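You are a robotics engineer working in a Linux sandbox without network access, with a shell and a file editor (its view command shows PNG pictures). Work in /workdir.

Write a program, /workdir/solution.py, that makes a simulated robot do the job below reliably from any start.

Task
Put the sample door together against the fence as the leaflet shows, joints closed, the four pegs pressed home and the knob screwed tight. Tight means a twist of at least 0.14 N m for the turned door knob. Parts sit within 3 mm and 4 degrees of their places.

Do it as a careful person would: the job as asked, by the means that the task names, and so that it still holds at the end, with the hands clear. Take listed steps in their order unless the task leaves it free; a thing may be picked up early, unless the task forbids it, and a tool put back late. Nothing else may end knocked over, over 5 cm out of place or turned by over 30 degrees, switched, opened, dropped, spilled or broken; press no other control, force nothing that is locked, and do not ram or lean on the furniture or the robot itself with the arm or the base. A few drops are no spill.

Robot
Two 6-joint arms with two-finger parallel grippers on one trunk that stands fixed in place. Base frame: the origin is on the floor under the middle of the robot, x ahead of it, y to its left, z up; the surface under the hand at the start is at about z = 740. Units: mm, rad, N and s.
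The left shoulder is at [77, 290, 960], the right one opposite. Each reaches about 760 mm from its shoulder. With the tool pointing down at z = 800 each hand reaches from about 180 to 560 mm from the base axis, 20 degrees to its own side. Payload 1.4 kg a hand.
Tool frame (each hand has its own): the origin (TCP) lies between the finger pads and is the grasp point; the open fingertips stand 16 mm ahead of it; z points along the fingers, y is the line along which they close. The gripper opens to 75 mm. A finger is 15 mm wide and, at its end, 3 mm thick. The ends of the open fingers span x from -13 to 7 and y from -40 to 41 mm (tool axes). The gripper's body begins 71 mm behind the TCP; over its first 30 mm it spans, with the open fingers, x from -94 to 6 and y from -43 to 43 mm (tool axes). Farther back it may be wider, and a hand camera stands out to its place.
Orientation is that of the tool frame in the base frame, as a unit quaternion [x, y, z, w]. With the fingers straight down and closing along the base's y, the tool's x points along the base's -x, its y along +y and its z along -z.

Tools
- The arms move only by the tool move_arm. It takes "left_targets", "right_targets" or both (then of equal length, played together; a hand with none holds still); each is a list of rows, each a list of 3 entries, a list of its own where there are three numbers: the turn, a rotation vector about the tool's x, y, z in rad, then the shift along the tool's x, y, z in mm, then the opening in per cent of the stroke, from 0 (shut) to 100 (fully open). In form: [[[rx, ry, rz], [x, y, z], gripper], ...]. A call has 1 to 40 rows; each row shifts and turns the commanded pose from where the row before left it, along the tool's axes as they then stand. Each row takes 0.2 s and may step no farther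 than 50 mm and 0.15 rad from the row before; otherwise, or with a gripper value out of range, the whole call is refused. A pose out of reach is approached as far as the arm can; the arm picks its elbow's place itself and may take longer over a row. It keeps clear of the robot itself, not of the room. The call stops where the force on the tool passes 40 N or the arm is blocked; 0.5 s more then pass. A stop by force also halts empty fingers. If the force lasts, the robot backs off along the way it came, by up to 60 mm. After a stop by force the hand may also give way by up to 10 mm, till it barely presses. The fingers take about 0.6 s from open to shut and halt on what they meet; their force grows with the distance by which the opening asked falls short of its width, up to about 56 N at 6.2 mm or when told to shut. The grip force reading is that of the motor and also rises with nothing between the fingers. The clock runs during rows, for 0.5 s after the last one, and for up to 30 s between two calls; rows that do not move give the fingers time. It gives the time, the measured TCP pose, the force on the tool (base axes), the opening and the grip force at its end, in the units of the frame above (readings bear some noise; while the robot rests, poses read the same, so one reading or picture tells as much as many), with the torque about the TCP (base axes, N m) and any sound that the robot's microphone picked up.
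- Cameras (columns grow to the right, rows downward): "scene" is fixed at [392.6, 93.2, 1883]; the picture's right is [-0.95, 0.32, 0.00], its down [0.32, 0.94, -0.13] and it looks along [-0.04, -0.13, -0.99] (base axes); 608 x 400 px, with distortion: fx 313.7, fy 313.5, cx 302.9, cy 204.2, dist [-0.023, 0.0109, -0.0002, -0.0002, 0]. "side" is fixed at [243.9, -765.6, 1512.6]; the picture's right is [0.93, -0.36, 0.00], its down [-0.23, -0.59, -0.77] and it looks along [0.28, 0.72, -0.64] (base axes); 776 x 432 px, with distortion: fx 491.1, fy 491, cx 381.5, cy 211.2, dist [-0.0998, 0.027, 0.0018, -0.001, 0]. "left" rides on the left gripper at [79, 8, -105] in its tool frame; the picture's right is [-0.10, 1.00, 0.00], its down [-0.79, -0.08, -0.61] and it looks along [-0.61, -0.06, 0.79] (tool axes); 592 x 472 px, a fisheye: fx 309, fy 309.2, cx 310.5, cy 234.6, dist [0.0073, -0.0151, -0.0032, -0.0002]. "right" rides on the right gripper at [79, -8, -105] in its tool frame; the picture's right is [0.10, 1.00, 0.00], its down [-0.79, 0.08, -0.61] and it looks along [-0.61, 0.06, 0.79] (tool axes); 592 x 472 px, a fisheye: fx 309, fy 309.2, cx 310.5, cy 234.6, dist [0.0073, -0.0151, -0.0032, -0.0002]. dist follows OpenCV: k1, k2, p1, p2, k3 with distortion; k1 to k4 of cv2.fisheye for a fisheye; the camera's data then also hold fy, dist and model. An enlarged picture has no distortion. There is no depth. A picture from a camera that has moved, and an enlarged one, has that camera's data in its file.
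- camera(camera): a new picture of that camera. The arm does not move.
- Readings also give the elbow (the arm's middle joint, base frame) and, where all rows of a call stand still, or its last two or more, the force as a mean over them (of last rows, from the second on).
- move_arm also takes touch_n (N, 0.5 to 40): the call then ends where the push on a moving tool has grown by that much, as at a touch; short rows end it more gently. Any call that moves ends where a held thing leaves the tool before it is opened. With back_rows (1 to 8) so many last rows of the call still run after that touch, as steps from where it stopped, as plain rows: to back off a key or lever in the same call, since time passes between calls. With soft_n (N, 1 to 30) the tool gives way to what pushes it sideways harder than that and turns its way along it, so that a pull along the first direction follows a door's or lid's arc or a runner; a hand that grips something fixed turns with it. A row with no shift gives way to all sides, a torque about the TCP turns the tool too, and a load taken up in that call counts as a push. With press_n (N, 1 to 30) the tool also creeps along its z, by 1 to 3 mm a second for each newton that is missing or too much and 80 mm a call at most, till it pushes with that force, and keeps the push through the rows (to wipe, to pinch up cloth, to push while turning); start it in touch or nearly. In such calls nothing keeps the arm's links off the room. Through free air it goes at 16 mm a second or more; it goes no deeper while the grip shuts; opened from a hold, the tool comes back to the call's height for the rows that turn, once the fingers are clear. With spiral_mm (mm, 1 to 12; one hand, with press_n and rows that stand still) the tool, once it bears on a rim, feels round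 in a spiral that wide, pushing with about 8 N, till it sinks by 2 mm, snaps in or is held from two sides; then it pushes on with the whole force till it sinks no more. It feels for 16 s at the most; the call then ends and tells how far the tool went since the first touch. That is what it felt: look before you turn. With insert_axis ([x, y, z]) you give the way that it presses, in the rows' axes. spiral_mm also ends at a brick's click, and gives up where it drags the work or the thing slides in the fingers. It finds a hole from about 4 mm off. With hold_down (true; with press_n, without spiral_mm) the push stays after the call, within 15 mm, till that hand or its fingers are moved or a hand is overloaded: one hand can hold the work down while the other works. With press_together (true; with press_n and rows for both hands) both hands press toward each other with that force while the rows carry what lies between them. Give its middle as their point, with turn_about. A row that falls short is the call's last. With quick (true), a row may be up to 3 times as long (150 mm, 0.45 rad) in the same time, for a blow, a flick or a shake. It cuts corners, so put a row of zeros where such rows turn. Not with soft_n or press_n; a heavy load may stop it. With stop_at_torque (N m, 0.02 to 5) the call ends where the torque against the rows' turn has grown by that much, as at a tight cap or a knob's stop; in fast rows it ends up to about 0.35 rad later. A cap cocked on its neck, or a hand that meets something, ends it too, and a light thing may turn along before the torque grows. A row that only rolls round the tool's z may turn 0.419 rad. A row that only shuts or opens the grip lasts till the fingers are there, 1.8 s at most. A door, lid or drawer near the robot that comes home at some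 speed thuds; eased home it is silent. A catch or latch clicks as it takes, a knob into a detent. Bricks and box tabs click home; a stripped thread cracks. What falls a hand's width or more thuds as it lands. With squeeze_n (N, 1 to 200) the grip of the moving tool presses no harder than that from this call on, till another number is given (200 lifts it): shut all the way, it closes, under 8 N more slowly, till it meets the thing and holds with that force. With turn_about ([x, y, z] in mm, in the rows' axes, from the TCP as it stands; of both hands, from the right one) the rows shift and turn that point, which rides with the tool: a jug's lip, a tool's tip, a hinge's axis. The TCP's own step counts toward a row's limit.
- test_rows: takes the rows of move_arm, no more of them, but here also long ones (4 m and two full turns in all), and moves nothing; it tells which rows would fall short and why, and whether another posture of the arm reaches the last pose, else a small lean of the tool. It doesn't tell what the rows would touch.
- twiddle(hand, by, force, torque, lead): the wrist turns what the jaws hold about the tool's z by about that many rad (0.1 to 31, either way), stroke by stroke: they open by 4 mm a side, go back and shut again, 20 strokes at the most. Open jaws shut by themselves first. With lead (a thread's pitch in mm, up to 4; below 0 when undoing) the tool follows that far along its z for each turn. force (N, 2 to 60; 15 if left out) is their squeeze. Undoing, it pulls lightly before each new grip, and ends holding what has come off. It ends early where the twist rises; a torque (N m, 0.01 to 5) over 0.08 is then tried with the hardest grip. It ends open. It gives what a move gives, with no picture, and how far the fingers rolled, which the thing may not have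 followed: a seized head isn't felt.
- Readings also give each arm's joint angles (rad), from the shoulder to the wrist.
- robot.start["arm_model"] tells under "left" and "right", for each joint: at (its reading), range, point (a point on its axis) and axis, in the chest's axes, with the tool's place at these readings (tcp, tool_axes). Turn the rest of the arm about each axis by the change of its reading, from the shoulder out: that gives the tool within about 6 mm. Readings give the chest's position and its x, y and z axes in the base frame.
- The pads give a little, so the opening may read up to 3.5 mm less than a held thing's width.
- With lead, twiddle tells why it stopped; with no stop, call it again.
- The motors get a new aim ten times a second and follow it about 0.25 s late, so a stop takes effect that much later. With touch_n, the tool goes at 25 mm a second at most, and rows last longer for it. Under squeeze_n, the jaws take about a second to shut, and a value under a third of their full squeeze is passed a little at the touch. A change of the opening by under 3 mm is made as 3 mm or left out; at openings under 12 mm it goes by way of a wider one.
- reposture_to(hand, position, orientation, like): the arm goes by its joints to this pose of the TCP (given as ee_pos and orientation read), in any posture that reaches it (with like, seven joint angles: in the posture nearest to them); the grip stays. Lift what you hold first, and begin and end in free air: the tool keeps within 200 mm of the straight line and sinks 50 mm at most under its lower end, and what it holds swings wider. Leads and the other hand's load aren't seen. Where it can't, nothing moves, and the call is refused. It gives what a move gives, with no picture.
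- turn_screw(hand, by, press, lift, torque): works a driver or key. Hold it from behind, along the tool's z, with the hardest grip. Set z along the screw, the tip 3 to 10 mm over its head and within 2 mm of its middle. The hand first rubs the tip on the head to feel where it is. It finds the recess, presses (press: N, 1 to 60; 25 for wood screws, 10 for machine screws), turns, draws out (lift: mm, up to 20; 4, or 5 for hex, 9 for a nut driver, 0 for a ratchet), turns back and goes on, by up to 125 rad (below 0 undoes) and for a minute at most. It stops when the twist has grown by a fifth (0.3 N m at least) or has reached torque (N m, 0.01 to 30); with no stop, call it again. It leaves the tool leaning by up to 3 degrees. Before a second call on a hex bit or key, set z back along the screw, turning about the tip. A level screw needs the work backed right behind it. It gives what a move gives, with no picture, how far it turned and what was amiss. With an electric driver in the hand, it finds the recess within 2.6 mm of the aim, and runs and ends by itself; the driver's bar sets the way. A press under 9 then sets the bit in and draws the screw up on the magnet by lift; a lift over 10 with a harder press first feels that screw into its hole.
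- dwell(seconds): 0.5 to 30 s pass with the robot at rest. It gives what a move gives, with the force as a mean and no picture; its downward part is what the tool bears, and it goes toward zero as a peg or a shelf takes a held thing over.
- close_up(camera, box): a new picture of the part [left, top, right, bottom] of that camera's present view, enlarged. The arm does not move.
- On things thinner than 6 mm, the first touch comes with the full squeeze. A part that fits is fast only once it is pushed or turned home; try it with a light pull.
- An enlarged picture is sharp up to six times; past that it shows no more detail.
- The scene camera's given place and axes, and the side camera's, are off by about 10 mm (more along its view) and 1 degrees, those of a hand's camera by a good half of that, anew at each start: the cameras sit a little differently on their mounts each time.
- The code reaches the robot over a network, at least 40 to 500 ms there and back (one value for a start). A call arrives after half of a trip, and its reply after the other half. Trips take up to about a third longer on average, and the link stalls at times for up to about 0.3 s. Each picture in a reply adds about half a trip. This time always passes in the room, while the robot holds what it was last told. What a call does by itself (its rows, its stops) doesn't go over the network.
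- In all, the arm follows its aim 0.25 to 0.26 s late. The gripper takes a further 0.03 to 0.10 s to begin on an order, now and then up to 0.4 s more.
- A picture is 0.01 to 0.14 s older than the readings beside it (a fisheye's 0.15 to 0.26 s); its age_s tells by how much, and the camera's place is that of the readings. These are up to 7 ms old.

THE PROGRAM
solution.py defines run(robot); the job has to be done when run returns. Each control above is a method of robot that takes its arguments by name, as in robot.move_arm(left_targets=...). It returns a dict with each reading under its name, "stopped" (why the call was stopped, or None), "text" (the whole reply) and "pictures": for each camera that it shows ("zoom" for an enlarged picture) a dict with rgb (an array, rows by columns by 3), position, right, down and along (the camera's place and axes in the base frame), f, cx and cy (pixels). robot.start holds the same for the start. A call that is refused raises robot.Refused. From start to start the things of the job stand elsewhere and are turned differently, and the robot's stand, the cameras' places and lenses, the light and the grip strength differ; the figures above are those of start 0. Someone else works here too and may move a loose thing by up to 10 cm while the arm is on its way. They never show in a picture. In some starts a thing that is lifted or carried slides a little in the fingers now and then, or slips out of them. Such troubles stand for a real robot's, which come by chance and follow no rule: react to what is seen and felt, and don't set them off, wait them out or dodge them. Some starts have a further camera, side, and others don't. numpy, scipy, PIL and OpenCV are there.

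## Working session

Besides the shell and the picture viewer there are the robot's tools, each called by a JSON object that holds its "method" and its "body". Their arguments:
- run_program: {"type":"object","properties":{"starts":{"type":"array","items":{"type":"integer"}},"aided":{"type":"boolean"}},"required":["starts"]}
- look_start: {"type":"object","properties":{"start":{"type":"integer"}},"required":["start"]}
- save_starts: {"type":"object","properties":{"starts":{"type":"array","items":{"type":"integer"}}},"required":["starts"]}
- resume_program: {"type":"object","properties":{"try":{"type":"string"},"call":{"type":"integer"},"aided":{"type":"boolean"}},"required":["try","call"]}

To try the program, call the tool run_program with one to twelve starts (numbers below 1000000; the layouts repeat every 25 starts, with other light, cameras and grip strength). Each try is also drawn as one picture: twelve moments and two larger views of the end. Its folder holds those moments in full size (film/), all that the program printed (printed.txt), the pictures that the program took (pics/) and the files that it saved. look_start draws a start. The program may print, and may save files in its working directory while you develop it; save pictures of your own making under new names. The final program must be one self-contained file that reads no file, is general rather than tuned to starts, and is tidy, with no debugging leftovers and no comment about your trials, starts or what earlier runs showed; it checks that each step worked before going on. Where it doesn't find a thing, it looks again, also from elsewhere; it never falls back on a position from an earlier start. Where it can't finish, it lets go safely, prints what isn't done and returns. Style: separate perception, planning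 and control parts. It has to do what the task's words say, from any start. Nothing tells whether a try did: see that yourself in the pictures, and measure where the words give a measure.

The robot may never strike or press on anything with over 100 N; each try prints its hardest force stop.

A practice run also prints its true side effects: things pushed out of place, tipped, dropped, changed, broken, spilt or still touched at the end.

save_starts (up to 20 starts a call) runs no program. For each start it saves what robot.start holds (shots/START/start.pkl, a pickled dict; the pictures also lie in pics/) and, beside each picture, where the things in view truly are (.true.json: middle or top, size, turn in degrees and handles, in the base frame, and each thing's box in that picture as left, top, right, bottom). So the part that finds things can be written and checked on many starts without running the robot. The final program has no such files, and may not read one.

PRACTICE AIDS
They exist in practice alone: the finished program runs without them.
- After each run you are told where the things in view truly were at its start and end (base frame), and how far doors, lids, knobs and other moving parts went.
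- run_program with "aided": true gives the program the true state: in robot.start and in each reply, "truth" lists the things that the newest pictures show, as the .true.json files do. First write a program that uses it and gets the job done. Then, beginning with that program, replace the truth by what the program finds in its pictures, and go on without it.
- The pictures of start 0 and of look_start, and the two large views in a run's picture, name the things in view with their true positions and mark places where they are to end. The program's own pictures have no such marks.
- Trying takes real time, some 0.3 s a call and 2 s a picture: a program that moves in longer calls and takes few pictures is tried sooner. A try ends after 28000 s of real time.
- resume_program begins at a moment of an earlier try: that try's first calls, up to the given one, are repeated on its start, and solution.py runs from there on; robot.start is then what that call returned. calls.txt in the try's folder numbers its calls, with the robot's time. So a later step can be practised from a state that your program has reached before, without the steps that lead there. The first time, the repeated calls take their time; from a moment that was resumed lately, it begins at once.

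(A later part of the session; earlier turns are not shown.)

```bash
cd /workdir; cat src/20_models.py src/30_vision.py
```

```text
# ----------------------------------------------------------------------------
# Perception: what the things look like
#
# Places are given in the kit's frame: the origin lies in the middle of the kit
# board's top, x points at the fence, y to the left and z up.
# ----------------------------------------------------------------------------

PINE, CEDAR, WALNUT, FELT, BLACK, STEEL, UNKNOWN, TABLE, DESK_MAT = range(9)

KIT_HALF = np.array([147.5, 430.0])
KIT_HEIGHT = 17.0
TABLE_HEIGHT = 740.0
FENCE_X = 131.0
HOLDER_Y = -375.0
HOLDER_XS = (5.0, 43.0, 81.0, 119.0)
THICKNESS = 18.0
HOLE_INSET = 6.0
HOLE_Y = 110.0
PEG_LENGTH = 35.0
STUD_TOP = 29.0
KNOB_HEIGHT = 28.0


class Solid:
    """A convex piece of one material."""

    def __init__(self, corners, material):
        self.corners = np.array(corners, float)
        self.material = material
        hull = ConvexHull(self.corners)
        _, first, face = np.unique(hull.equations.round(4) + 0.0, axis=0,
                                   return_index=True, return_inverse=True)
        face = face.ravel()
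        self.planes = hull.equations[first]
        self.edges = sorted({tuple(sorted(set(hull.simplices[a]) & set(hull.simplices[b])))
                             for a, neighbours in enumerate(hull.neighbors)
                             for b in neighbours if face[a] != face[b]})


class Shape:
    """Convex pieces and round marks (x, y, z, radius), with points along all their edges."""

    def __init__(self, solids, marks=(), step=2.5):
        self.solids = solids
        points, tangents = [], []
        for solid in solids:
            for a, b in solid.edges:
                run = solid.corners[b] - solid.corners[a]
                length = np.linalg.norm(run)
                count = max(1, int(length / step)) if length > 1 else 0
                points += [solid.corners[a] + run * (k + 0.5) / count for k in range(count)]
                tangents += [run / length] * count
        plain = len(points)
        for x, y, z, radius in marks:
            for angle in np.arange(12) * math.pi / 6:
                points.append((x + radius * math.cos(angle), y + radius * math.sin(angle), z))
                tangents.append((-math.sin(angle), math.cos(angle), 0))
        self.points = np.array(points)
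        self.tangents = np.array(tangents)
        self.marked = np.arange(len(points)) >= plain
        self.corners = np.vstack([solid.corners for solid in solids])
        self.low = self.corners.min(axis=0)
        self.high = self.corners.max(axis=0)
        self.middle = (self.low + self.high) / 2


def box(xs, ys, zs):
    return list(itertools.product(xs, ys, zs))


def both(value):
    return (-value, value)


def mirrored(corners, x=1, y=1):
    return np.array(corners, float) * (x, y, 1)


def turned(profile, sides=20):
    """Corners of a round piece, from its (radius, height) profile."""
    angles = np.arange(sides) * 2 * math.pi / sides
    grow = 2 / (1 + math.cos(math.pi / sides))
    return [(grow * r * math.cos(a), grow * r * math.sin(a), z) for r, z in profile for a in angles]


def kit_shape():
    x, y = KIT_HALF
    solids = [Solid(box(both(x), both(y), (-16, -0.05)), PINE),
              Solid(box(both(x - 0.4), both(y - 0.4), (-1, 0)), FELT),
              Solid(box((FENCE_X, 145), both(146), (0, 14)), PINE),
              Solid(box((-10, 134), (HOLDER_Y - 15, HOLDER_Y + 15), (0, 14)), PINE)]
    solids += [Solid(box((102, FENCE_X), (131 * side, 146 * side), (0, 14)), PINE) for side in both(1)]
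    screws = [(a, b * side, 14, 3) for side in both(1) for a, b in ((138.5, 90), (108, 138.5), (126, 138.5))]
    return Shape(solids, screws, step=4)


def stile_shape(tongued):
    """Long along y. The mortises open toward +x in the tongued stile, toward -x in the grooved one."""
    slot = (5.4, 12.6)
    pieces = [box(both(19), both(130), (0, slot[0])), box(both(19), both(130), (slot[1], THICKNESS)),
              box(both(19), (122.4, 130), slot), box(both(19), (-130, -122.4), slot),
              box((-19, -9), both(122.4), slot), box((-9, 19 if tongued else 12), both(97.6), slot)]
    facing = 1 if tongued else -1
    solids = [Solid(mirrored(piece, x=facing), PINE) for piece in pieces]
    if tongued:
        solids.append(Solid(box((19, 22.5), both(91), (6, 12)) + box((24,), both(91), (7.5, 10.5)), PINE))
        solids.append(Solid(turned([(2, THICKNESS), (2, STUD_TOP - 0.6), (1.4, STUD_TOP)], 12), STEEL))
    return Shape(solids, [(facing * HOLE_INSET, y, THICKNESS, 4.25) for y in both(HOLE_Y)])


def rail_shape():
    """Long along x, with the groove toward +y."""
    tenon = box((72, 96), (-11, 13), (6, 12)) + box((99,), (-9, 11), (7.5, 10.5))
    pieces = [box(both(72), both(19), (0, 5.2)), box(both(72), both(19), (12.8, THICKNESS)),
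              box(both(72), (-19, 13), (5.2, 12.8)), tenon, mirrored(tenon, x=-1)]
    return Shape([Solid(piece, PINE) for piece in pieces], [(x, 1, 12, 4.7) for x in both(85)])


def board_shape():
    """Long along y, with the tongue toward +x."""
    def face(inner, shoulder, outer):
        return (box(both(18), both(90.5), (inner, shoulder)) + box(both(16.8), both(91.7), (inner, shoulder))
                + box(both(16.5), both(91.7), (outer,)))
    tongue = box((-12, 21.5), both(96.6), (6, 12)) + box((23,), both(95.1), (7.5, 10.5))
    return Shape([Solid(piece, CEDAR) for piece in (face(12.6, 16.5, THICKNESS), face(5.4, 1.5, 0), tongue)])


@functools.lru_cache(maxsize=None)
def finger_shape(opening):
    """Both fingers, in the tool's frame."""
    tip = box((-6.1, 6.5), (-0.6, 1.9), (16,))
    kink = box((-29.5, 7.1), (0.2, 6.3), (-11.4,))
    root = box((-67.5, 7.2), (3.2, 23), (-52,))
    return Shape([Solid(mirrored(np.add(piece, (0, opening / 2, 0)), y=side), BLACK)
                  for piece in (tip + kink, kink + root) for side in both(1)], step=1.5)


SHAPES = {
    "kit": kit_shape(),
    "grooved stile": stile_shape(False),
    "tongued stile": stile_shape(True),
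    "rail": rail_shape(),
    "board": board_shape(),
    "peg": Shape([Solid(turned([(3.4, 0), (4, 0.6), (4, PEG_LENGTH - 0.6), (3.4, PEG_LENGTH)], 16), WALNUT)]),
    "knob": Shape([Solid(turned([(11, 0), (11, 12.5)]), WALNUT),
                   Solid(turned([(11, 12.5), (15.5, 16), (15.5, 25), (12, KNOB_HEIGHT)]), WALNUT)]),
    "palm": Shape([Solid(box((-110, 14), both(70), (-110, -54)), BLACK)], step=500),
}


class Body:
    """A shape at a pose, and how far that pose may be off."""

    def __init__(self, kind, place, doubt=None, shape=None):
        self.kind = kind
        self.shape = shape or SHAPES[kind]
        self.pose = place
        self.doubt = doubt

    @property
    def middle(self):
        return carry(self.pose, self.shape.middle)


def cast(bodies, origin, directions):
    """What rays meet first: distance, index of the body, material and the surface's normal."""
    count = len(directions)
    reach = np.full(count, 1e5)
    owner = np.full(count, -1)
    material = np.full(count, UNKNOWN)
    normal = np.tile((0.0, 0.0, 1.0), (count, 1))
    for index, body in enumerate(bodies):
        start = carry(inverse(body.pose), origin)
        local = directions @ body.pose[:3, :3]
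        local[local == 0] = 1e-9
        low, high = (body.shape.low - start) / local, (body.shape.high - start) / local
        near = np.flatnonzero(np.minimum(low, high).max(axis=1) < np.maximum(low, high).min(axis=1))
        for solid in body.shape.solids if len(near) else ():
            slope = local[near] @ solid.planes[:, :3].T
            slope[slope == 0] = 1e-9
            distance = -(solid.planes[:, :3] @ start + solid.planes[:, 3]) / slope
            entries = np.where(slope < 0, distance, -np.inf)
            entry = entries.max(axis=1)
            hit = (entry > 0) & (entry < np.where(slope > 0, distance, np.inf).min(axis=1)) & (entry < reach[near])
            rays = near[hit]
            reach[rays], owner[rays], material[rays] = entry[hit], index, solid.material
            normal[rays] = solid.planes[entries[hit].argmax(axis=1), :3] @ body.pose[:3, :3].T
    return reach, owner, material, normal


def depth_in(body, points):
    """How deep points lie in a body; below 0, at least how far outside."""
    local = carry(inverse(body.pose), points)
    return np.max([-(local @ solid.planes[:, :3].T + solid.planes[:, 3]).max(axis=-1)
                   for solid in body.shape.solids], axis=0)

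# ----------------------------------------------------------------------------
# Perception: fitting the shapes to a picture
# ----------------------------------------------------------------------------

# Brightness, red over blue and red over green (logarithms, against the felt),
# each with its spread, for lit and for shaded faces.
TONES = {
    PINE: (((0.55, 0.3, 0.16), (0.22, 0.06, 0.03)), ((-0.1, 0.42, 0.2), (0.35, 0.1, 0.05))),
    CEDAR: (((0.1, 0.75, 0.47), (0.25, 0.13, 0.08)), ((-0.6, 0.8, 0.5), (0.35, 0.16, 0.09))),
    WALNUT: (((-0.15, 0.4, 0.3), (0.2, 0.09, 0.045)), ((-0.85, 0.53, 0.34), (0.35, 0.13, 0.07))),
    FELT: (((0, 0, 0), (0.25, 0.06, 0.04)), ((-0.4, 0.04, 0.02), (0.3, 0.08, 0.045))),
    BLACK: (((-0.65, 0.11, 0.11), (0.25, 0.08, 0.05)), ((-1.1, 0.2, 0.16), (0.3, 0.16, 0.09))),
    STEEL: (((0.2, 0.05, 0.08), (1.0, 1.0, 1.0)),),
    UNKNOWN: (((0.2, 0.2, 0.15), (0.7, 0.3, 0.18)),),
    TABLE: (((0.45, 0.44, 0.245), (0.25, 0.07, 0.035)),),
    DESK_MAT: (((-0.25, 0.0, -0.12), (0.25, 0.07, 0.045)),),
}
LIT_TONES = np.array([TONES[material][0][0] for material in sorted(TONES)])
TO_TONE = np.array([[1 / 3, 1 / 3, 1 / 3], [1, 0, -1], [1, -1, 0]], np.float32)
WHITE = math.log(255 + 6)
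FISHEYE_RADIUS = 312
EDGE_NOISE = 1.5


def sample(image, pixels):
    """Interpolated values of an image at an array of (column, row) places."""
    places = pixels.reshape(-1, 2).astype(np.float32)
    padded = np.vstack([places, np.zeros((-len(places) % 1024 + 1024, 2), np.float32)]).reshape(-1, 1024, 2)
    values = cv2.remap(image, padded, None, cv2.INTER_LINEAR, borderMode=cv2.BORDER_REPLICATE)
    return values.reshape(-1, *image.shape[2:])[:len(places)].reshape(*pixels.shape[:-1], *image.shape[2:])


def stated_pose(picture):
    axes = np.stack([picture["right"], picture["down"], picture["along"]], axis=1)
    return pose(picture["position"], Rotation.from_matrix(axes).as_matrix())


class View:
    """A picture with its lens, the camera's pose and that pose's covariance.

    Riders are bodies that move with the camera, such as the fingers and what they hold.
    """

    def __init__(self, picture, place, covariance, riders=()):
        self.rgb = np.asarray(picture["rgb"])[..., :3].astype(np.float32)
        self.size = np.array(self.rgb.shape[1::-1])
        self.focus = np.array([picture["f"], picture.get("fy", picture["f"])])
        self.centre = np.array([picture["cx"], picture["cy"]])
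        self.distortion = picture.get("dist")
        self.fisheye = picture.get("model") == "fisheye"
        self.pose = place
        self.covariance = covariance
        self.riders = list(riders)
        self.smooth = cv2.GaussianBlur(self.rgb, (0, 0), 0.6)
        self.tone = np.log(self.smooth + 6) @ TO_TONE.T
        self.felt = None
        self.belief = {}

    def move(self, place):
        change = place @ inverse(self.pose)
        for rider in self.riders:
            rider.pose = change @ rider.pose
        self.pose = place
        return change

    def pixels(self, points):
        local = carry(inverse(self.pose), points)
        across, ahead, k = local[..., :2], local[..., 2:], self.distortion
        if self.fisheye:
            radius = np.maximum(np.linalg.norm(across, axis=-1, keepdims=True), 1e-9)
            angle = np.arctan2(radius, ahead)
            bent = angle * np.polyval([*k[::-1], 1], np.minimum(angle, 1.3) ** 2)
            return across * bent / radius * self.focus + self.centre
        plane = np.clip(across / np.maximum(ahead, 1e-3), -1.5, 1.5)
        if k is not None:
            x, y = plane[..., 0], plane[..., 1]
            square = x * x + y * y
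            scale = 1 + square * (k[0] + square * (k[1] + square * k[4]))
            plane = np.stack([x * scale + 2 * k[2] * x * y + k[3] * (square + 2 * x * x),
                              y * scale + k[2] * (square + 2 * y * y) + 2 * k[3] * x * y], axis=-1)
        return plane * self.focus + self.centre

    def shows(self, pixels, margin=4):
        inside = np.all((pixels > margin) & (pixels < self.size - 1 - margin), axis=-1)
        if self.fisheye:
            inside &= np.linalg.norm(pixels - self.centre, axis=-1) < FISHEYE_RADIUS - margin
        return inside

    def rays(self, pixels):
        """Directions through about these pixels."""
        plane = (pixels - self.centre) / self.focus
        radius = np.linalg.norm(plane, axis=-1, keepdims=True)
        ahead = radius / np.tan(np.maximum(radius, 1e-6)) if self.fisheye else np.ones_like(radius)
        return unit(np.concatenate([plane, ahead], axis=-1)) @ self.pose[:3, :3].T

    def slopes(self, points):
        """How the pixels of points change as these move along x, y and z."""
        here = self.pixels(points)
        return np.stack([(self.pixels(points + 0.01 * axis) - here) / 0.01 for axis in np.eye(3)], axis=-1)

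    def grid(self, bodies, low, high, count):
        """What a grid of rays in a box of pixels meets: points, index of the body, material."""
        low, high = np.maximum(low, 0), np.minimum(high, self.size)
        stride = max(1.0, math.sqrt(np.prod(np.maximum(high - low, 1)) / count))
        columns, rows = np.meshgrid(np.arange(low[0], high[0], stride), np.arange(low[1], high[1], stride))
        pixels = np.stack([columns.ravel(), rows.ravel()], axis=-1)
        rays = self.rays(pixels[self.shows(pixels)])
        reach, owner, material, _ = cast(bodies, self.pose[:3, 3], rays)
        return self.pose[:3, 3] + rays * reach[:, None], owner, material

    def exposed(self, kinds):
        """A material's tones, and what becomes of the lit one where the picture is too bright for it."""
        mean, width = np.array(kinds[0])
        bright = np.linalg.solve(TO_TONE, self.felt + mean + (0.12, 0, 0))
        if bright.max() <= WHITE:
            return kinds
        glaring = TO_TONE @ np.minimum(bright, WHITE) - self.felt
        return (*kinds, (glaring, width + 0.25 * np.abs(glaring - mean)))

    def balance(self, bodies, fallback=None):
        """Take the felt's colour from where it should show, and judge each pixel's material by it."""
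        points, _, material = self.grid(bodies, np.zeros(2), self.size, 3000)
        self.felt = fallback
        if (material == FELT).sum() > 150 or (fallback is None and (material == FELT).any()):
            tones = sample(self.tone, self.pixels(points[material == FELT]))
            cool = tones[tones[:, 2] <= np.median(tones[:, 2]) + 0.04]
            self.felt = np.median(cool, axis=0)
        if self.felt is None:
            self.felt = np.median(self.tone.reshape(-1, 3), axis=0)
        tone = cv2.GaussianBlur(self.tone, (0, 0), 0.8) - np.float32(self.felt)
        likelihood = dict.fromkeys(TONES, 0)
        for material, kinds in TONES.items():
            for mean, width in self.exposed(kinds):
                misfit = np.square((tone - np.float32(mean)) / np.float32(width)) @ np.full(3, -0.5, np.float32)
                likelihood[material] += np.exp(misfit) / np.float32(np.prod(width))
        total = sum(likelihood.values()) + 1e-6
        self.belief = {material: value / total for material, value in likelihood.items()}


def motion(points, pivot):
    """How points move as a pose about the pivot is nudged: one 3 x 6 matrix each."""
    turning = np.stack([np.cross(axis, points - pivot) for axis in np.eye(3)], axis=-1)
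    return np.concatenate([np.broadcast_to(np.eye(3), turning.shape), turning], axis=-1)


def best_step(view, points, maps, layer, pivot, covariance, sign):
    """The likeliest nudge that lays points on high values of their maps (cross-entropy search)."""
    random = np.random.default_rng(0)
    prior = np.linalg.inv(covariance)
    step, cloud = np.zeros(6), covariance
    for size in (900, 400, 300, 200, 200, 150, 150):
        change = nudge(pose(pivot), step) @ pose(-pivot)
        moved = carry(change if sign > 0 else inverse(change), points)
        slopes = sign * view.slopes(moved) @ motion(moved, pivot + step[:3])
        trials = random.multivariate_normal(np.zeros(6), cloud, size)
        offsets = (trials @ slopes.reshape(-1, 6).T).reshape(size, -1, 2)
        blur = float(np.clip(0.25 * offsets.std(axis=0).mean(), 0.6, 8))
        pixels = view.pixels(moved) + offsets
        score = np.zeros(size)
        for index in np.unique(layer):
            chosen = pixels[:, layer == index]
            values = sample(cv2.GaussianBlur(maps[index], (0, 0), blur), chosen)
            score += np.where(view.shows(chosen, 0), values, 0.5).sum(axis=1)
        steps = step + trials
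        score = score / len(points) - 0.002 * np.einsum("ni,ij,nj->n", steps, prior, steps)
        elite = steps[np.argsort(-score)[:max(15, size // 20)]]
        step, cloud = elite.mean(axis=0), 1.3 * np.cov(elite.T) + 0.1 * cloud
    return step


def thinned(groups, count):
    """Indices of about count points from each of several boolean selections."""
    random = np.random.default_rng(0)
    return np.concatenate([random.permutation(np.flatnonzero(group))[:count] for group in groups])


def place_camera(view, bodies):
    """Move the camera roughly to where the colours of the picture match the bodies."""
    points, owner, material = view.grid(bodies, np.zeros(2), view.size, 9000)
    fixed = np.isin(owner, [index for index, body in enumerate(bodies) if body not in view.riders])
    wood = fixed & (material < FELT)
    chosen = thinned([wood, fixed & (material == FELT)], 600)
    if wood.sum() > 20:
        hidden = view.belief[BLACK] * 0.5
        maps = {kind: view.belief[kind] + hidden for kind in range(BLACK)}
        step = best_step(view, points[chosen], maps, material[chosen], view.pose[:3, 3], view.covariance, -1)
        view.move(nudge(view.pose, step))


def surroundings(view, bodies, body, border, count=2500):
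    """Points on a body and round its outline as the view has them, and which are which."""
    outline = view.pixels(carry(body.pose, body.shape.points))
    points, owner, material = view.grid(bodies, outline.min(axis=0) - border, outline.max(axis=0) + border, count)
    own = body.shape.solids[0].material
    index = bodies.index(body)
    if not len(points):
        return points, np.zeros(0, bool), np.zeros(0, bool)
    rim, nearest = cKDTree(outline).query(view.pixels(points))
    hiding = [i for i, other in enumerate(bodies) if other.kind in ("fingers", "palm")]
    around = (owner != index) & (material != own) & (rim < border) & ~np.isin(owner, hiding)
    eye = view.pose[:3, 3]
    depth = np.linalg.norm(carry(body.pose, body.shape.points[nearest]) - eye, axis=1)
    points = np.where(around[:, None], eye + unit(points - eye) * depth[:, None], points)
    return points, (owner == index) & (material == own), around


def pixel_doubt(view, points, pivot, covariance):
    slopes = view.slopes(points) @ motion(points, pivot)
    return float(np.sqrt(np.median(np.einsum("nik,kl,nil->n", slopes, covariance, slopes))))


def place_body(view, bodies, body):
    """Move a doubtful body roughly to where the picture shows its colour."""
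    covariance = np.diag(body.doubt ** 2)
    corners = carry(body.pose, body.shape.points)
    corners = corners[view.shows(view.pixels(corners))]
    doubt = pixel_doubt(view, corners, body.pose[:3, 3], covariance) if len(corners) > 10 else 0
    if doubt < 2:
        return
    points, inside, around = surroundings(view, bodies, body, float(np.clip(1.5 * doubt, 6, 25)))
    if inside.sum() > 20:
        chosen = thinned([inside, around], 350)
        belief = view.belief[body.shape.solids[0].material]
        step = best_step(view, points[chosen], [1 - belief, belief], inside[chosen].astype(int),
                         body.pose[:3, 3], covariance, 1)
        body.pose = nudge(body.pose, step)


def standing_out(view, bodies, body):
    """By how much more a body's colour shows on it than round it, from 0 to 1; None if it is out of sight."""
    points, inside, around = surroundings(view, bodies, body, 7, 1500)
    if inside.sum() < 12:
        return None
    belief = sample(view.belief[body.shape.solids[0].material], view.pixels(points))
    return float(max(0.0, belief[inside].mean() - belief[around].sum() / max(around.sum(), 1)))


def expected_tone(bodies, eye, rays):
    """The tone, distance and material that rays should meet."""
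    reach, owner, material, normal = cast(bodies, eye, rays)
    light = 0.5 + 0.5 * np.clip(normal[:, 2], 0, 1)
    for index in np.unique(owner[material <= CEDAR]):
        chosen = np.flatnonzero(owner == index)
        spots = eye + rays[chosen] * reach[chosen, None] + 0.4 * normal[chosen]
        covered = depth_in(bodies[index], spots[None] + np.array([[[0, 0, 4]], [[0, 0, 8.5]]])).max(axis=0) > 0
        light[chosen[covered]] = 0.25
    tone = LIT_TONES[material]
    tone[:, 0] += np.log(light)
    return tone, reach, material


class Edges:
    """The points of the bodies' edges that a view should show, with the step in tone across each."""

    def __init__(self, view, bodies, wanted):
        eye = view.pose[:3, 3]
        found = []
        for index, body in enumerate(bodies):
            if body in wanted:
                points = carry(body.pose, body.shape.points)
                ahead = (points - eye) @ view.pose[:3, 2] > 20
                chosen = np.flatnonzero(view.shows(view.pixels(points), 6) & ahead)
                found.append((np.full(len(chosen), index), body.shape.points[chosen], points[chosen],
                              body.shape.tangents[chosen] @ body.pose[:3, :3].T, body.shape.marked[chosen]))
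        owner, local, points, tangents, marked = (np.concatenate(column) for column in zip(*found))
        sight = points - eye
        distance = np.linalg.norm(sight, axis=1)
        across = np.cross(unit(sight), tangents)
        near = cast(bodies, eye, unit(sight))[0] > distance - 1.5
        keep = near & (np.linalg.norm(across, axis=1) > 0.25)
        owner, local, sight, across, distance, marked = (
            column[keep] for column in (owner, local, sight, unit(across), distance, marked))
        (tone_a, reach_a, kind_a), (tone_b, reach_b, kind_b) = (
            expected_tone(bodies, eye, unit(sight + side * across)) for side in (0.25, -0.25))
        self.contrast = tone_a - tone_b
        strength = np.linalg.norm(self.contrast, axis=1)
        self.unsigned = marked | ((np.maximum(kind_a, kind_b) >= STEEL) & (kind_a != BLACK) & (kind_b != BLACK))
        self.strength = np.where(self.unsigned, 0.4, strength)
        keep = (np.abs(np.minimum(reach_a, reach_b) - distance) < 1.5) & (marked | (strength > 0.12))
        keep &= (kind_a != BLACK) | (kind_b != BLACK)
        self.owner, self.local, self.across = owner[keep], local[keep], across[keep]
        self.contrast, self.unsigned, self.strength = self.contrast[keep], self.unsigned[keep], self.strength[keep]

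    def points(self, bodies):
        points = np.empty_like(self.local)
        for index in np.unique(self.owner):
            points[self.owner == index] = carry(bodies[index].pose, self.local[self.owner == index])
        return points

    def match(self, view, points, radius):
        """For each point: pixels per mm across its edge, how far off the picture's edge lies, and if one is there."""
        slopes = view.slopes(points)
        sight = points - view.pose[:3, 3]
        along = unit(np.einsum("nij,nj->ni", slopes, np.cross(self.across, sight)))
        normal = along[:, ::-1] * (-1, 1)
        normal *= np.sign(np.einsum("ni,nij,nj->n", normal, slopes, self.across))[:, None]
        steps = np.arange(-radius - 1, radius + 1.01, 0.5)
        lines = view.pixels(points)[:, None] + steps[:, None] * normal[:, None]
        tone, colour = (np.gradient(sum(sample(image, lines + side * along[:, None]) for side in (-1, 0, 1)), axis=1)
                        * 2 / 3 for image in (view.tone, view.smooth))
        steep = np.linalg.norm(colour, axis=2)
        fitting = np.where(self.unsigned[:, None], 0.7 * np.linalg.norm(tone, axis=2),
                           np.einsum("nki,ni->nk", tone, unit(self.contrast)))
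        peak = (steep[:, 1:-1] >= steep[:, :-2]) & (steep[:, 1:-1] > steep[:, 2:])
        merit = np.minimum(fitting[:, 1:-1], 0.25 * self.strength[:, None]) * np.exp(-(steps[1:-1] / radius) ** 2)
        best = np.where(peak, merit, 0).argmax(axis=1) + 1
        rows = np.arange(len(best))
        before, top, after = steep[rows, best - 1], steep[rows, best], steep[rows, best + 1]
        offset = steps[best] + 0.25 * (before - after) / np.minimum(before - 2 * top + after, -1e-6)
        there = peak[rows, best - 1] & (fitting[rows, best] > 0.015 + 0.04 * self.strength)
        return np.einsum("ni,nij->nj", normal, slopes), np.clip(offset, -radius - 1, radius + 1), there


class Fit:
    """Moves the camera and the doubtful bodies till their edges lie on the picture's.

    Afterwards it holds the camera's covariance, each moved body's doubt, and
    for each body how many edge points it has in view and the share that was met.
    """

    def __init__(self, view, bodies, wanted, priors, radii=(7, 4, 2.5, 2)):
        free = [body for body in wanted if body.doubt is not None]
        priors = dict(priors)
        information = np.diag(np.concatenate([np.zeros(6)] + [body.doubt ** -2.0 for body in free]))
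        information[:6, :6] = np.linalg.inv(view.covariance)
        for turn, radius in enumerate(radii):
            if turn % 2 == 0:
                edges = Edges(view, bodies, wanted)
            points = edges.points(bodies)
            gain, offset, there = edges.match(view, points, radius)
            rows = np.zeros((len(points), len(information)))
            fixed = np.isin(edges.owner, [i for i, body in enumerate(bodies) if body not in view.riders])
            rows[fixed, :6] = -np.einsum("ni,nij->nj", gain[fixed], motion(points[fixed], view.pose[:3, 3]))
            for slot, body in enumerate(free, 1):
                own = edges.owner == bodies.index(body)
                rows[own, 6 * slot:6 * slot + 6] = np.einsum("ni,nij->nj", gain[own], motion(points[own], body.pose[:3, 3]))
            drift = np.concatenate([gap(priors.get(item, item.pose), item.pose) for item in [view] + free])
            step = np.zeros(len(information))
            for width in np.geomspace(radius / 2, radius / 4, 6):
                weight = there * np.minimum(edges.strength / 0.6, 1) / (1 + ((offset - rows @ step) / width) ** 2) ** 2
                normal = rows.T @ (rows * weight[:, None]) / EDGE_NOISE ** 2 + information
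                step = np.linalg.solve(normal, rows.T @ (weight * offset) / EDGE_NOISE ** 2 - information @ drift)
            for slot, item in enumerate([view] + free):
                priors.setdefault(item, item.pose)
                if slot:
                    item.pose = nudge(item.pose, step[6 * slot:6 * slot + 6])
            change = view.move(nudge(view.pose, step[:6]))
            priors.update({rider: change @ priors[rider] for rider in view.riders if rider in priors})
        covariance = np.linalg.inv(normal)
        met = there & (np.abs(offset - rows @ step) < 0.8)
        self.covariance = covariance[:6, :6]
        self.doubts = {body: np.sqrt(np.diag(covariance)[6 * slot:6 * slot + 6]) for slot, body in enumerate(free, 1)}
        self.counts = {body: int((edges.owner == bodies.index(body)).sum()) for body in wanted}
        self.shares = {body: met[edges.owner == bodies.index(body)].sum() / max(self.counts[body], 1) for body in wanted}
        self.count = int(fixed.sum())
        self.share = met[fixed].sum() / max(self.count, 1)


def hand_bodies(tool, opening):
    return [Body("fingers", tool, shape=finger_shape(round(opening * 4) / 4)), Body("palm", tool)]


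def fit_mount(picture, mount, covariance, opening, felt):
    """Where a hand's camera truly sits in the tool's frame, judged by the outline of the fingers."""
    view = View(picture, mount, covariance)
    bodies = hand_bodies(np.eye(4), opening)
    view.balance([], felt)
    points, inside, around = surroundings(view, bodies, bodies[0], 22, 9000)
    chosen = thinned([inside, around], 600)
    maps = [1 - view.belief[BLACK], view.belief[BLACK]]
    view.move(nudge(mount, best_step(view, points[chosen], maps, inside[chosen].astype(int),
                                     mount[:3, 3], covariance, -1)))
    return view, Fit(view, bodies, bodies[:1], {view: mount})
```

```bash
cd /workdir; cat src/35_search.py dev/lib.py dev/devlog.py dev/plot.py dev/t_hand.py dev/t_search.py
```

```text
# ----------------------------------------------------------------------------
# Perception: finding things
# ----------------------------------------------------------------------------

LOOSE_PARTS = {"grooved stile": 1, "tongued stile": 1, "rail": 2, "board": 4, "knob": 1, "peg": 4}
FLAT_PARTS = ("grooved stile", "tongued stile", "rail", "board")
SEARCH_HALF = KIT_HALF + (130, 150)
FIXED_CAMERA = np.diag(spread(0.01, 0.001) ** 2)


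def level_doubt(shift, turn_deg):
    """The doubt of a thing that is known to stand squarely on something level."""
    return spread(shift, turn_deg, 0.05, 0.03)


def ground(bodies, points):
    """The height of whatever lies highest at these places."""
    sky = np.array([0, 0, 5e4])
    rays = unit(points.reshape(-1, 3) * (1, 1, 0) - sky)
    reach = cast(bodies, sky, rays)[0]
    return np.maximum(sky[2] + reach * rays[:, 2], -KIT_HEIGHT).reshape(points.shape[:-1])


def resting(kind, x, y, yaw, bodies):
    """How a thing with its middle over (x, y) would lie on the kit, the table and these bodies."""
    shape = SHAPES[kind]
    if kind not in FLAT_PARTS:
        height = float(ground(bodies, np.array([x, y, 0.0])))
        return Body(kind, flat(x, y, yaw, height), level_doubt(3, 0.01))
    sole = shape.corners[shape.corners[:, 2] < 0.1]
    xs, ys = (np.linspace(low, high, int((high - low) / 6) + 2) for low, high in zip(sole.min(0)[:2], sole.max(0)[:2]))
    sole = np.array(box(xs, ys, (0,))) - (0, 0, THICKNESS / 2)
    rolls, pitches = np.radians(np.arange(-39, 40, 3)), np.radians(np.arange(-12, 12.1, 1.5))
    leans = [(a, b, 0) for a in rolls for b in pitches] if len(xs) > len(ys) else [(b, a, 0) for a in rolls for b in pitches]
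    turns = rotation((0, 0, yaw)) @ rotation(leans)
    points = np.einsum("kij,nj->kni", turns, sole) + (x, y, 0)
    heights = (ground(bodies, points) - points[..., 2]).max(axis=1)
    best = np.argmin(heights + np.linalg.norm(leans, axis=1))
    place = pose((x, y, heights[best]), turns[best]) @ pose((0, 0, -THICKNESS / 2))
    near_edge = abs(np.max(np.abs((x, y)) - KIT_HALF)) < 6
    sure = lean_of(place) < 0.01 and not near_edge
    return Body(kind, place, level_doubt(3, 2) if sure else spread(4, 3, 4, 9))


def plan_view(views, bodies, material, height, cell):
    """A map from above of where the views show a material that none of the bodies accounts for."""
    xs, ys = (np.arange(-half, half, cell) for half in SEARCH_HALF)
    points = np.stack(np.meshgrid(xs, ys, [height], indexing="ij"), axis=-1).reshape(-1, 3)
    total, count = np.zeros(len(points)), np.full(len(points), 1e-6)
    for view in views:
        pixels = view.pixels(points)
        shown = np.flatnonzero(view.shows(pixels))
        belief = sample(view.belief[material], pixels[shown])
        likely = belief > 0.1
        eye = view.pose[:3, 3]
        met = cast(bodies + view.riders, eye, unit(points[shown[likely]] - eye))[2]
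        belief[likely] *= ~np.isin(met, (material, BLACK))
        total[shown] += belief
        count[shown] += 1
    return (total / count).reshape(len(xs), len(ys)).astype(np.float32)


def stencil(shape, place, cell, border):
    """Weights that take the mean over a shape's outline from above, less the mean of a border round it."""
    half = int((np.linalg.norm(shape.high - shape.low) / 2 + border) / cell) + 2
    inside = np.zeros((2 * half + 1,) * 2, np.uint8)
    for solid in shape.solids:
        corners = (carry(place, solid.corners)[:, 1::-1] / cell + half) * 16
        cv2.fillConvexPoly(inside, cv2.convexHull(corners.round().astype(np.int32)), 1, shift=4)
    away = cv2.distanceTransform(1 - inside, cv2.DIST_L2, 3) * cell
    rim = (away > 0.3 * border) & (away <= border)
    return (inside / inside.sum() - rim / rim.sum()).astype(np.float32)


def peaks(chart, cell, shape, lying, yaws, border, count):
    """The best places (score, x, y, yaw) for a shape on a map."""
    scores = np.array([cv2.filter2D(chart, -1, stencil(shape, flat(0, 0, yaw) @ lying, cell, border),
                                    borderType=cv2.BORDER_CONSTANT) for yaw in yaws])
    best = scores.max(axis=0)
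    found = []
    for _ in range(count):
        i, j = np.unravel_index(best.argmax(), best.shape)
        found.append((best[i, j], i * cell - SEARCH_HALF[0], j * cell - SEARCH_HALF[1], yaws[scores[:, i, j].argmax()]))
        cv2.circle(best, (int(j), int(i)), int(25 / cell), -1.0, -1)
    return found


def find_kit(picture, guess):
    """A view of the kit from a fixed camera, found from a guess of the kit's pose in the base frame."""
    kit = Body("kit", np.eye(4))
    view = View(picture, inverse(guess) @ stated_pose(picture), np.diag(spread(20, 1.0) ** 2))
    view.balance([kit])
    chart = sum(plan_view([view], [], material, 0, 5) for material in (FELT, PINE, CEDAR))
    score, x, y, yaw = peaks(chart, 5, kit.shape, np.eye(4), np.radians(np.arange(-20, 21, 2)), 25, 1)[0]
    view.move(inverse(flat(x, y, yaw)) @ view.pose)
    view.balance([kit])
    view.covariance = about_origin(view.pose, np.diag(spread(6, 1.0, 12, 1.0) ** 2))
    Fit(view, [kit], [kit], {}, (5, 4, 3, 2))
    return view if score > 0.3 else None


def about_origin(place, covariance):
    """The covariance of a pose that rides on a frame with the given covariance."""
    lever = np.vstack([motion(place[None, :3, 3], np.zeros(3))[0], np.eye(6)[3:]])
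    return lever @ covariance @ lever.T + FIXED_CAMERA


def examine(view, bodies, body):
    """Fit one body to a view whose camera is known. Tells how well it fits, from 0 to 1."""
    covariance, view.covariance = view.covariance, FIXED_CAMERA
    everything = bodies + view.riders + [body] * (body not in bodies)
    prior = body.pose
    place_body(view, everything, body)
    fit = Fit(view, everything, [body], {body: prior}, (4, 3, 2))
    view.covariance = covariance
    return fit.shares[body] * math.sqrt(standing_out(view, everything, body) or 0.0)


def clearest(views, point):
    return min(views, key=lambda view: np.max(np.abs(view.pixels(point) / view.size - 0.5)))


def reversed_body(body):
    """A flat part turned end for end in its place."""
    return Body(body.kind, body.pose @ flat(0, 0, math.pi), body.doubt)


def guesses(views, bodies, kind, count):
    """Poses in which a missing thing may lie, by the outline of its colour."""
    shape = SHAPES[kind]
    material = shape.solids[0].material
    yaws = np.radians(np.arange(0, 180, 5))
    if kind in FLAT_PARTS:
        chart = plan_view(views, bodies, material, THICKNESS - 4, 2.5)
        for score, x, y, yaw in peaks(chart, 2.5, shape, np.eye(4), yaws, 12, count):
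            if score > 0.25:
                body = resting(kind, x, y, yaw, bodies[:1])
                yield [body, reversed_body(body)]
        return
    chart = plan_view(views, bodies, material, shape.high[0], 1.5)
    lying = pose((0, 0, shape.high[0]), rotation((0, math.pi / 2, 0))) @ pose(-shape.middle)
    for score, x, y, yaw in peaks(chart, 1.5, shape, lying, yaws[::3], 8, count):
        if score > 0.2:
            eye = clearest(views, np.array([x, y, 0])).pose[:3, 3]
            foot = eye + (np.array([x, y, shape.high[0]]) - eye) * (eye[2] - shape.middle[2]) / (eye[2] - shape.high[0])
            upright = resting(kind, foot[0], foot[1], 0, bodies)
            height = float(ground(bodies, np.array([x, y, 0.0])))
            yield [upright] + [Body(kind, flat(x, y, yaw + turn, height) @ lying, spread(3, 10, 1.5, 6))
                               for turn in (0, math.pi)]


def search(views, bodies, kind, missing):
    """Find up to so many things of a kind that the bodies don't account for."""
    rated = []
    for options in guesses(views, bodies, kind, missing + 2):
        view = clearest(views, options[0].middle)
        rated.append(max(((examine(view, bodies, body), body) for body in options), key=lambda pair: pair[0]))
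    found = []
    for score, body in sorted(rated, key=lambda pair: -pair[0]):
        if score > 0.3 and all(depth_in(other, carry(body.pose, body.shape.points)).max() < 5 for other in found):
            found.append(body)
    return found[:missing]
"""dev: load all src files into one namespace"""
import glob as _g
for _f in sorted(_g.glob('/workdir/src/*.py')): exec(compile(open(_f).read(),_f,'exec'))
import pickle,json,sys,time
np.set_printoptions(precision=2,suppress=True,linewidth=200)
KINDS={'tongued stile':'tongued stile','grooved stile':'grooved stile','tenoned rail':'rail','tongued board':'board','walnut peg':'peg','turned door knob':'knob'}
def truth_things(s):
    T={}
    for f in _g.glob(f'/workdir/shots/{s%25}/pics/*.true.json'):
        for t in json.load(open(f))['things']: T[(t['name'],tuple(t['centre']))]=t
    return list(T.values())
def truth_world(things,K=None):
    if K is None:
        k=[t for t in things if 'kit' in t['name']][0]['centre']; K=flat(k[0],k[1],0,757)
    B=[Body('kit',np.eye(4))]
    for t in things:
        if t['name'] not in KINDS: continue
        kind=KINDS[t['name']]; sh=SHAPES[kind]; c=carry(inverse(K),t['centre'])
        yaw=np.radians(t['yaw']+(-90 if kind=='tongued stile' else 90)); R=rotation((0,0,yaw))
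        if t['tilt']>2: R=rotation((0,-np.radians(t['tilt']),0))@R
        P=pose(c-R@sh.middle,R)
        if t['tilt']<=2: P[2,3]=t['foot_top_z'][0]-757
        B.append(Body(kind,P))
    return K,B
def start_of(s): return pickle.load(open(f'/workdir/shots/{s}/start.pkl','rb'))
def draw(view,bodies,scale=1,wanted=None):
    wanted=wanted or [b for b in bodies if b.kind!='palm']
    e=Edges(view,bodies,wanted); P=e.points(bodies); g,off,there=e.match(view,P,2)
    im=cv2.resize(np.clip(view.rgb[...,::-1],0,255).astype(np.uint8),None,fx=scale,fy=scale,interpolation=cv2.INTER_CUBIC)
    for u,o,t in zip(view.pixels(P),off,there):
        cv2.circle(im,tuple(np.round(((u+.5)*scale-.5)*16).astype(int)),11,(0,255,0) if t and abs(o)<.8 else (0,0,255),-1,cv2.LINE_AA,4)
    return im
def tool_of(st,h): return pose(st[h+'_ee_pos'],Rotation.from_quat(st[h+'_orientation']).as_matrix())
def classes(v):
    col={PINE:(150,230,240),CEDAR:(40,60,230),WALNUT:(200,0,200),FELT:(200,120,0),BLACK:(0,0,0),STEEL:(128,128,128),UNKNOWN:(128,128,128),TABLE:(255,255,255),DESK_MAT:(0,120,0)}
    return sum(v.belief[m][...,None]*np.array(c) for m,c in col.items()).clip(0,255).astype(np.uint8)
"""dev: wrap the robot, log every call"""
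import pickle,time,numpy as np
class Logged:
    def __init__(s,r): s._r=r; s.start=r.start; s.Refused=r.Refused; s.log=[]; s.n=0
    def __getattr__(s,name):
        f=getattr(s._r,name)
        def call(**k):
            out=f(**k); s.n+=1
            s.log.append((name,k,{a:b for a,b in out.items() if a not in('pictures',)})); return out
        return call
import cv2,numpy as np
COLS=[(200,0,0),(0,150,0),(0,0,220),(0,160,200),(160,0,160),(90,90,90)]
class Fig:
    def __init__(s,r,c,w=250,h=220): s.r,s.c,s.w,s.h=r,c,w,h; s.d={}
    def add(s,i,j,x,y,line=False): s.d.setdefault((i,j),[]).append((np.array(x,float),np.array(y,float),line))
    def save(s,f='/tmp/plot.png'):
        im=np.full((s.r*s.h,s.c*s.w,3),255,np.uint8)
        for (i,j),L in s.d.items():
            X=np.concatenate([l[0] for l in L]);Y=np.concatenate([l[1] for l in L]); x0,x1,y0,y1=X.min(),X.max()+1e-9,Y.min(),Y.max()+1e-9
            px=lambda x:int(j*s.w+8+(x-x0)/(x1-x0)*(s.w-16)); py=lambda y:int((i+1)*s.h-16-(y-y0)/(y1-y0)*(s.h-32))
            cv2.rectangle(im,(j*s.w,i*s.h),((j+1)*s.w,(i+1)*s.h),(0,0,0))
            if x0<0<x1: cv2.line(im,(px(0),py(y0)),(px(0),py(y1)),(200,200,200))
            if y0<0<y1: cv2.line(im,(px(x0),py(0)),(px(x1),py(0)),(200,200,200))
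            for k,(x,y,line) in enumerate(L):
                P=[(px(a),py(b)) for a,b in zip(x,y)]
                for p in P: cv2.circle(im,p,1 if line else 2,COLS[k%6],-1)
                if line: cv2.polylines(im,[np.array(P)],False,COLS[k%6])
            cv2.putText(im,f'y {y0:.2f}..{y1:.2f}',(j*s.w+3,i*s.h+11),0,.4,(0,0,0)); cv2.putText(im,f'x {x0:.2f}..{x1:.2f}',(j*s.w+3,(i+1)*s.h-3),0,.4,(0,0,0))
        cv2.imwrite(f,im)
import sys; sys.path.insert(0,'/workdir/dev')
from lib import *
import glob
for run in sys.argv[1:] or sorted(glob.glob('runs/01[12]_start*')):
    L=pickle.load(open(run+'/log.pkl','rb')); P={d['tag'][4:]:(list(d['pics'].items())[0],d) for d in L if d['tag'].startswith('pic')}
    K,TB=truth_world(L[0]['truth']); B=[Body(*b) for b in pickle.load(open(run+'/found.pkl','rb'))]; M={}; out=run[5:]
    for tag,((h,p),d) in P.items():
        if h not in('left','right'): continue
        st=d['state']; w=st[h+'_gripper_width']; C=inverse(K)@stated_pose(p); T=inverse(K)@tool_of(st,h)
        v=View(p,C,np.diag(spread(14,3)**2),hand_bodies(T,w)); v.balance(B+v.riders)
        if h not in M: vm,fm=fit_mount(p,inverse(T)@C,np.diag(spread(6,.4)**2),w,v.felt); M[h]=vm.pose; out+=f' mount {fm.share:.2f}'
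        for r in v.riders: r.pose=C@inverse(M[h])
        A=B+v.riders; place_camera(v,A); v.balance(A); S=[b for b in B if b.doubt is None or b.doubt[3]<.01]; f=Fit(v,A,S,{v:C}); out+=f' | {tag} {f.share:.2f}'
        if tag.startswith('part'):
            t=L[0]['truth'][int(tag[4:])]; c=carry(inverse(K),t['centre']); b=min(B[1:],key=lambda b:np.linalg.norm(b.middle-c)); O=[x for x in B if x is not b]
            o=[Body(b.kind,b.pose,spread(4,3,4,9) if t['tilt']>2 else b.doubt)]; o.append(reversed_body(o[0])); sc=[examine(v,O,x) for x in o]; k=int(np.argmax(sc)); B[B.index(b)]=b=o[k]
            tb=min(TB[1:],key=lambda b:np.linalg.norm(b.middle-c)); out+=f' {b.kind[:5]} {sc[0]:.2f}/{sc[1]:.2f} {(b.middle-c).round(1)} y{np.degrees(wrap(yaw_of(b.pose)-yaw_of(tb.pose))):.0f} l{np.degrees(lean_of(b.pose)):.0f}/{t["tilt"]}'
        cv2.imwrite(f'/tmp/h_{run.split("start")[1]}_{tag}.png',draw(v,B+v.riders,1.5))
    print(out)
import sys; sys.path.insert(0,'/workdir/dev')
from lib import *
import glob,lib
ims=[]
_ex=lib.examine; SC={}
def ex(view,bodies,body):
    r=_ex(view,bodies,body); SC.setdefault(body.kind,[]).append(round(float(r),2)); return r
lib.examine=ex
for run in sys.argv[1:] or sorted(glob.glob('runs/01[12]_start*')):
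    L=pickle.load(open(run+'/log.pkl','rb')); P={d['tag'][4:]:(list(d['pics'].values())[0],d) for d in L if d['tag'].startswith('pic')}
    K,TB=truth_world(L[0]['truth']); t0=time.time(); SC.clear()
    v=find_kit(P['scene'][0],flat(485,-30,0,757)); Kf=stated_pose(P['scene'][0])@inverse(v.pose); print(run,'kit',gap(K,Kf)*[1,1,1,57,57,57],v.felt)
    kit=Body('kit',np.eye(4)); B=[kit,Body('grooved stile',flat(112,0),level_doubt(2,1))]; V=[]
    for i in range(3):
        p=P[f'zoom{i}'][0]; C=inverse(Kf)@stated_pose(p); z=View(p,C,about_origin(C,np.diag(spread(2,.2,4,.3)**2))); z.balance(B); f=Fit(z,B,B,{},(5,4,3,2)); V.append(z)
    for x in HOLDER_XS:
        b=Body('peg',flat(x,HOLDER_Y,0,2),level_doubt(.5,.01))
        if lib.examine(clearest(V,b.middle),B,b)>.3: B.append(b)
    for kind,n in LOOSE_PARTS.items():
        n-=sum(b.kind==kind for b in B)
        if n: B+=search(V,B,kind,n)
    print(' ',' '.join(k[:5]+':'+','.join('%d'%(100*x) for x in v) for k,v in SC.items()),'%.1fs'%(time.time()-t0))
    out=''
    for t in TB[1:]:
        c=[b for b in B if b.kind==t.kind]; b=min(c,key=lambda b:np.linalg.norm(b.middle-t.middle)) if c else None
        if b is None: out+=f' MISSING {t.kind}'; continue
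        d=b.middle-t.middle; dy=np.degrees(wrap(yaw_of(b.pose)-yaw_of(t.pose)))*(t.kind in FLAT_PARTS)
        if np.linalg.norm(d)>2.5 or abs(dy)>2 or lean_of(b.pose)>.02: out+=f' | {t.kind[:5]} {d.round()} yaw {dy:.0f} lean {np.degrees(lean_of(b.pose)):.0f}/{np.degrees(lean_of(t.pose)):.0f}'
    print(' ',out[:300])
    pickle.dump([(b.kind,b.pose,b.doubt) for b in B],open(run+'/found.pkl','wb'))
    for i in(0,2): cv2.imwrite(f'/tmp/z_{run.split("start")[1]}_{i}.png',draw(V[i],B))
```

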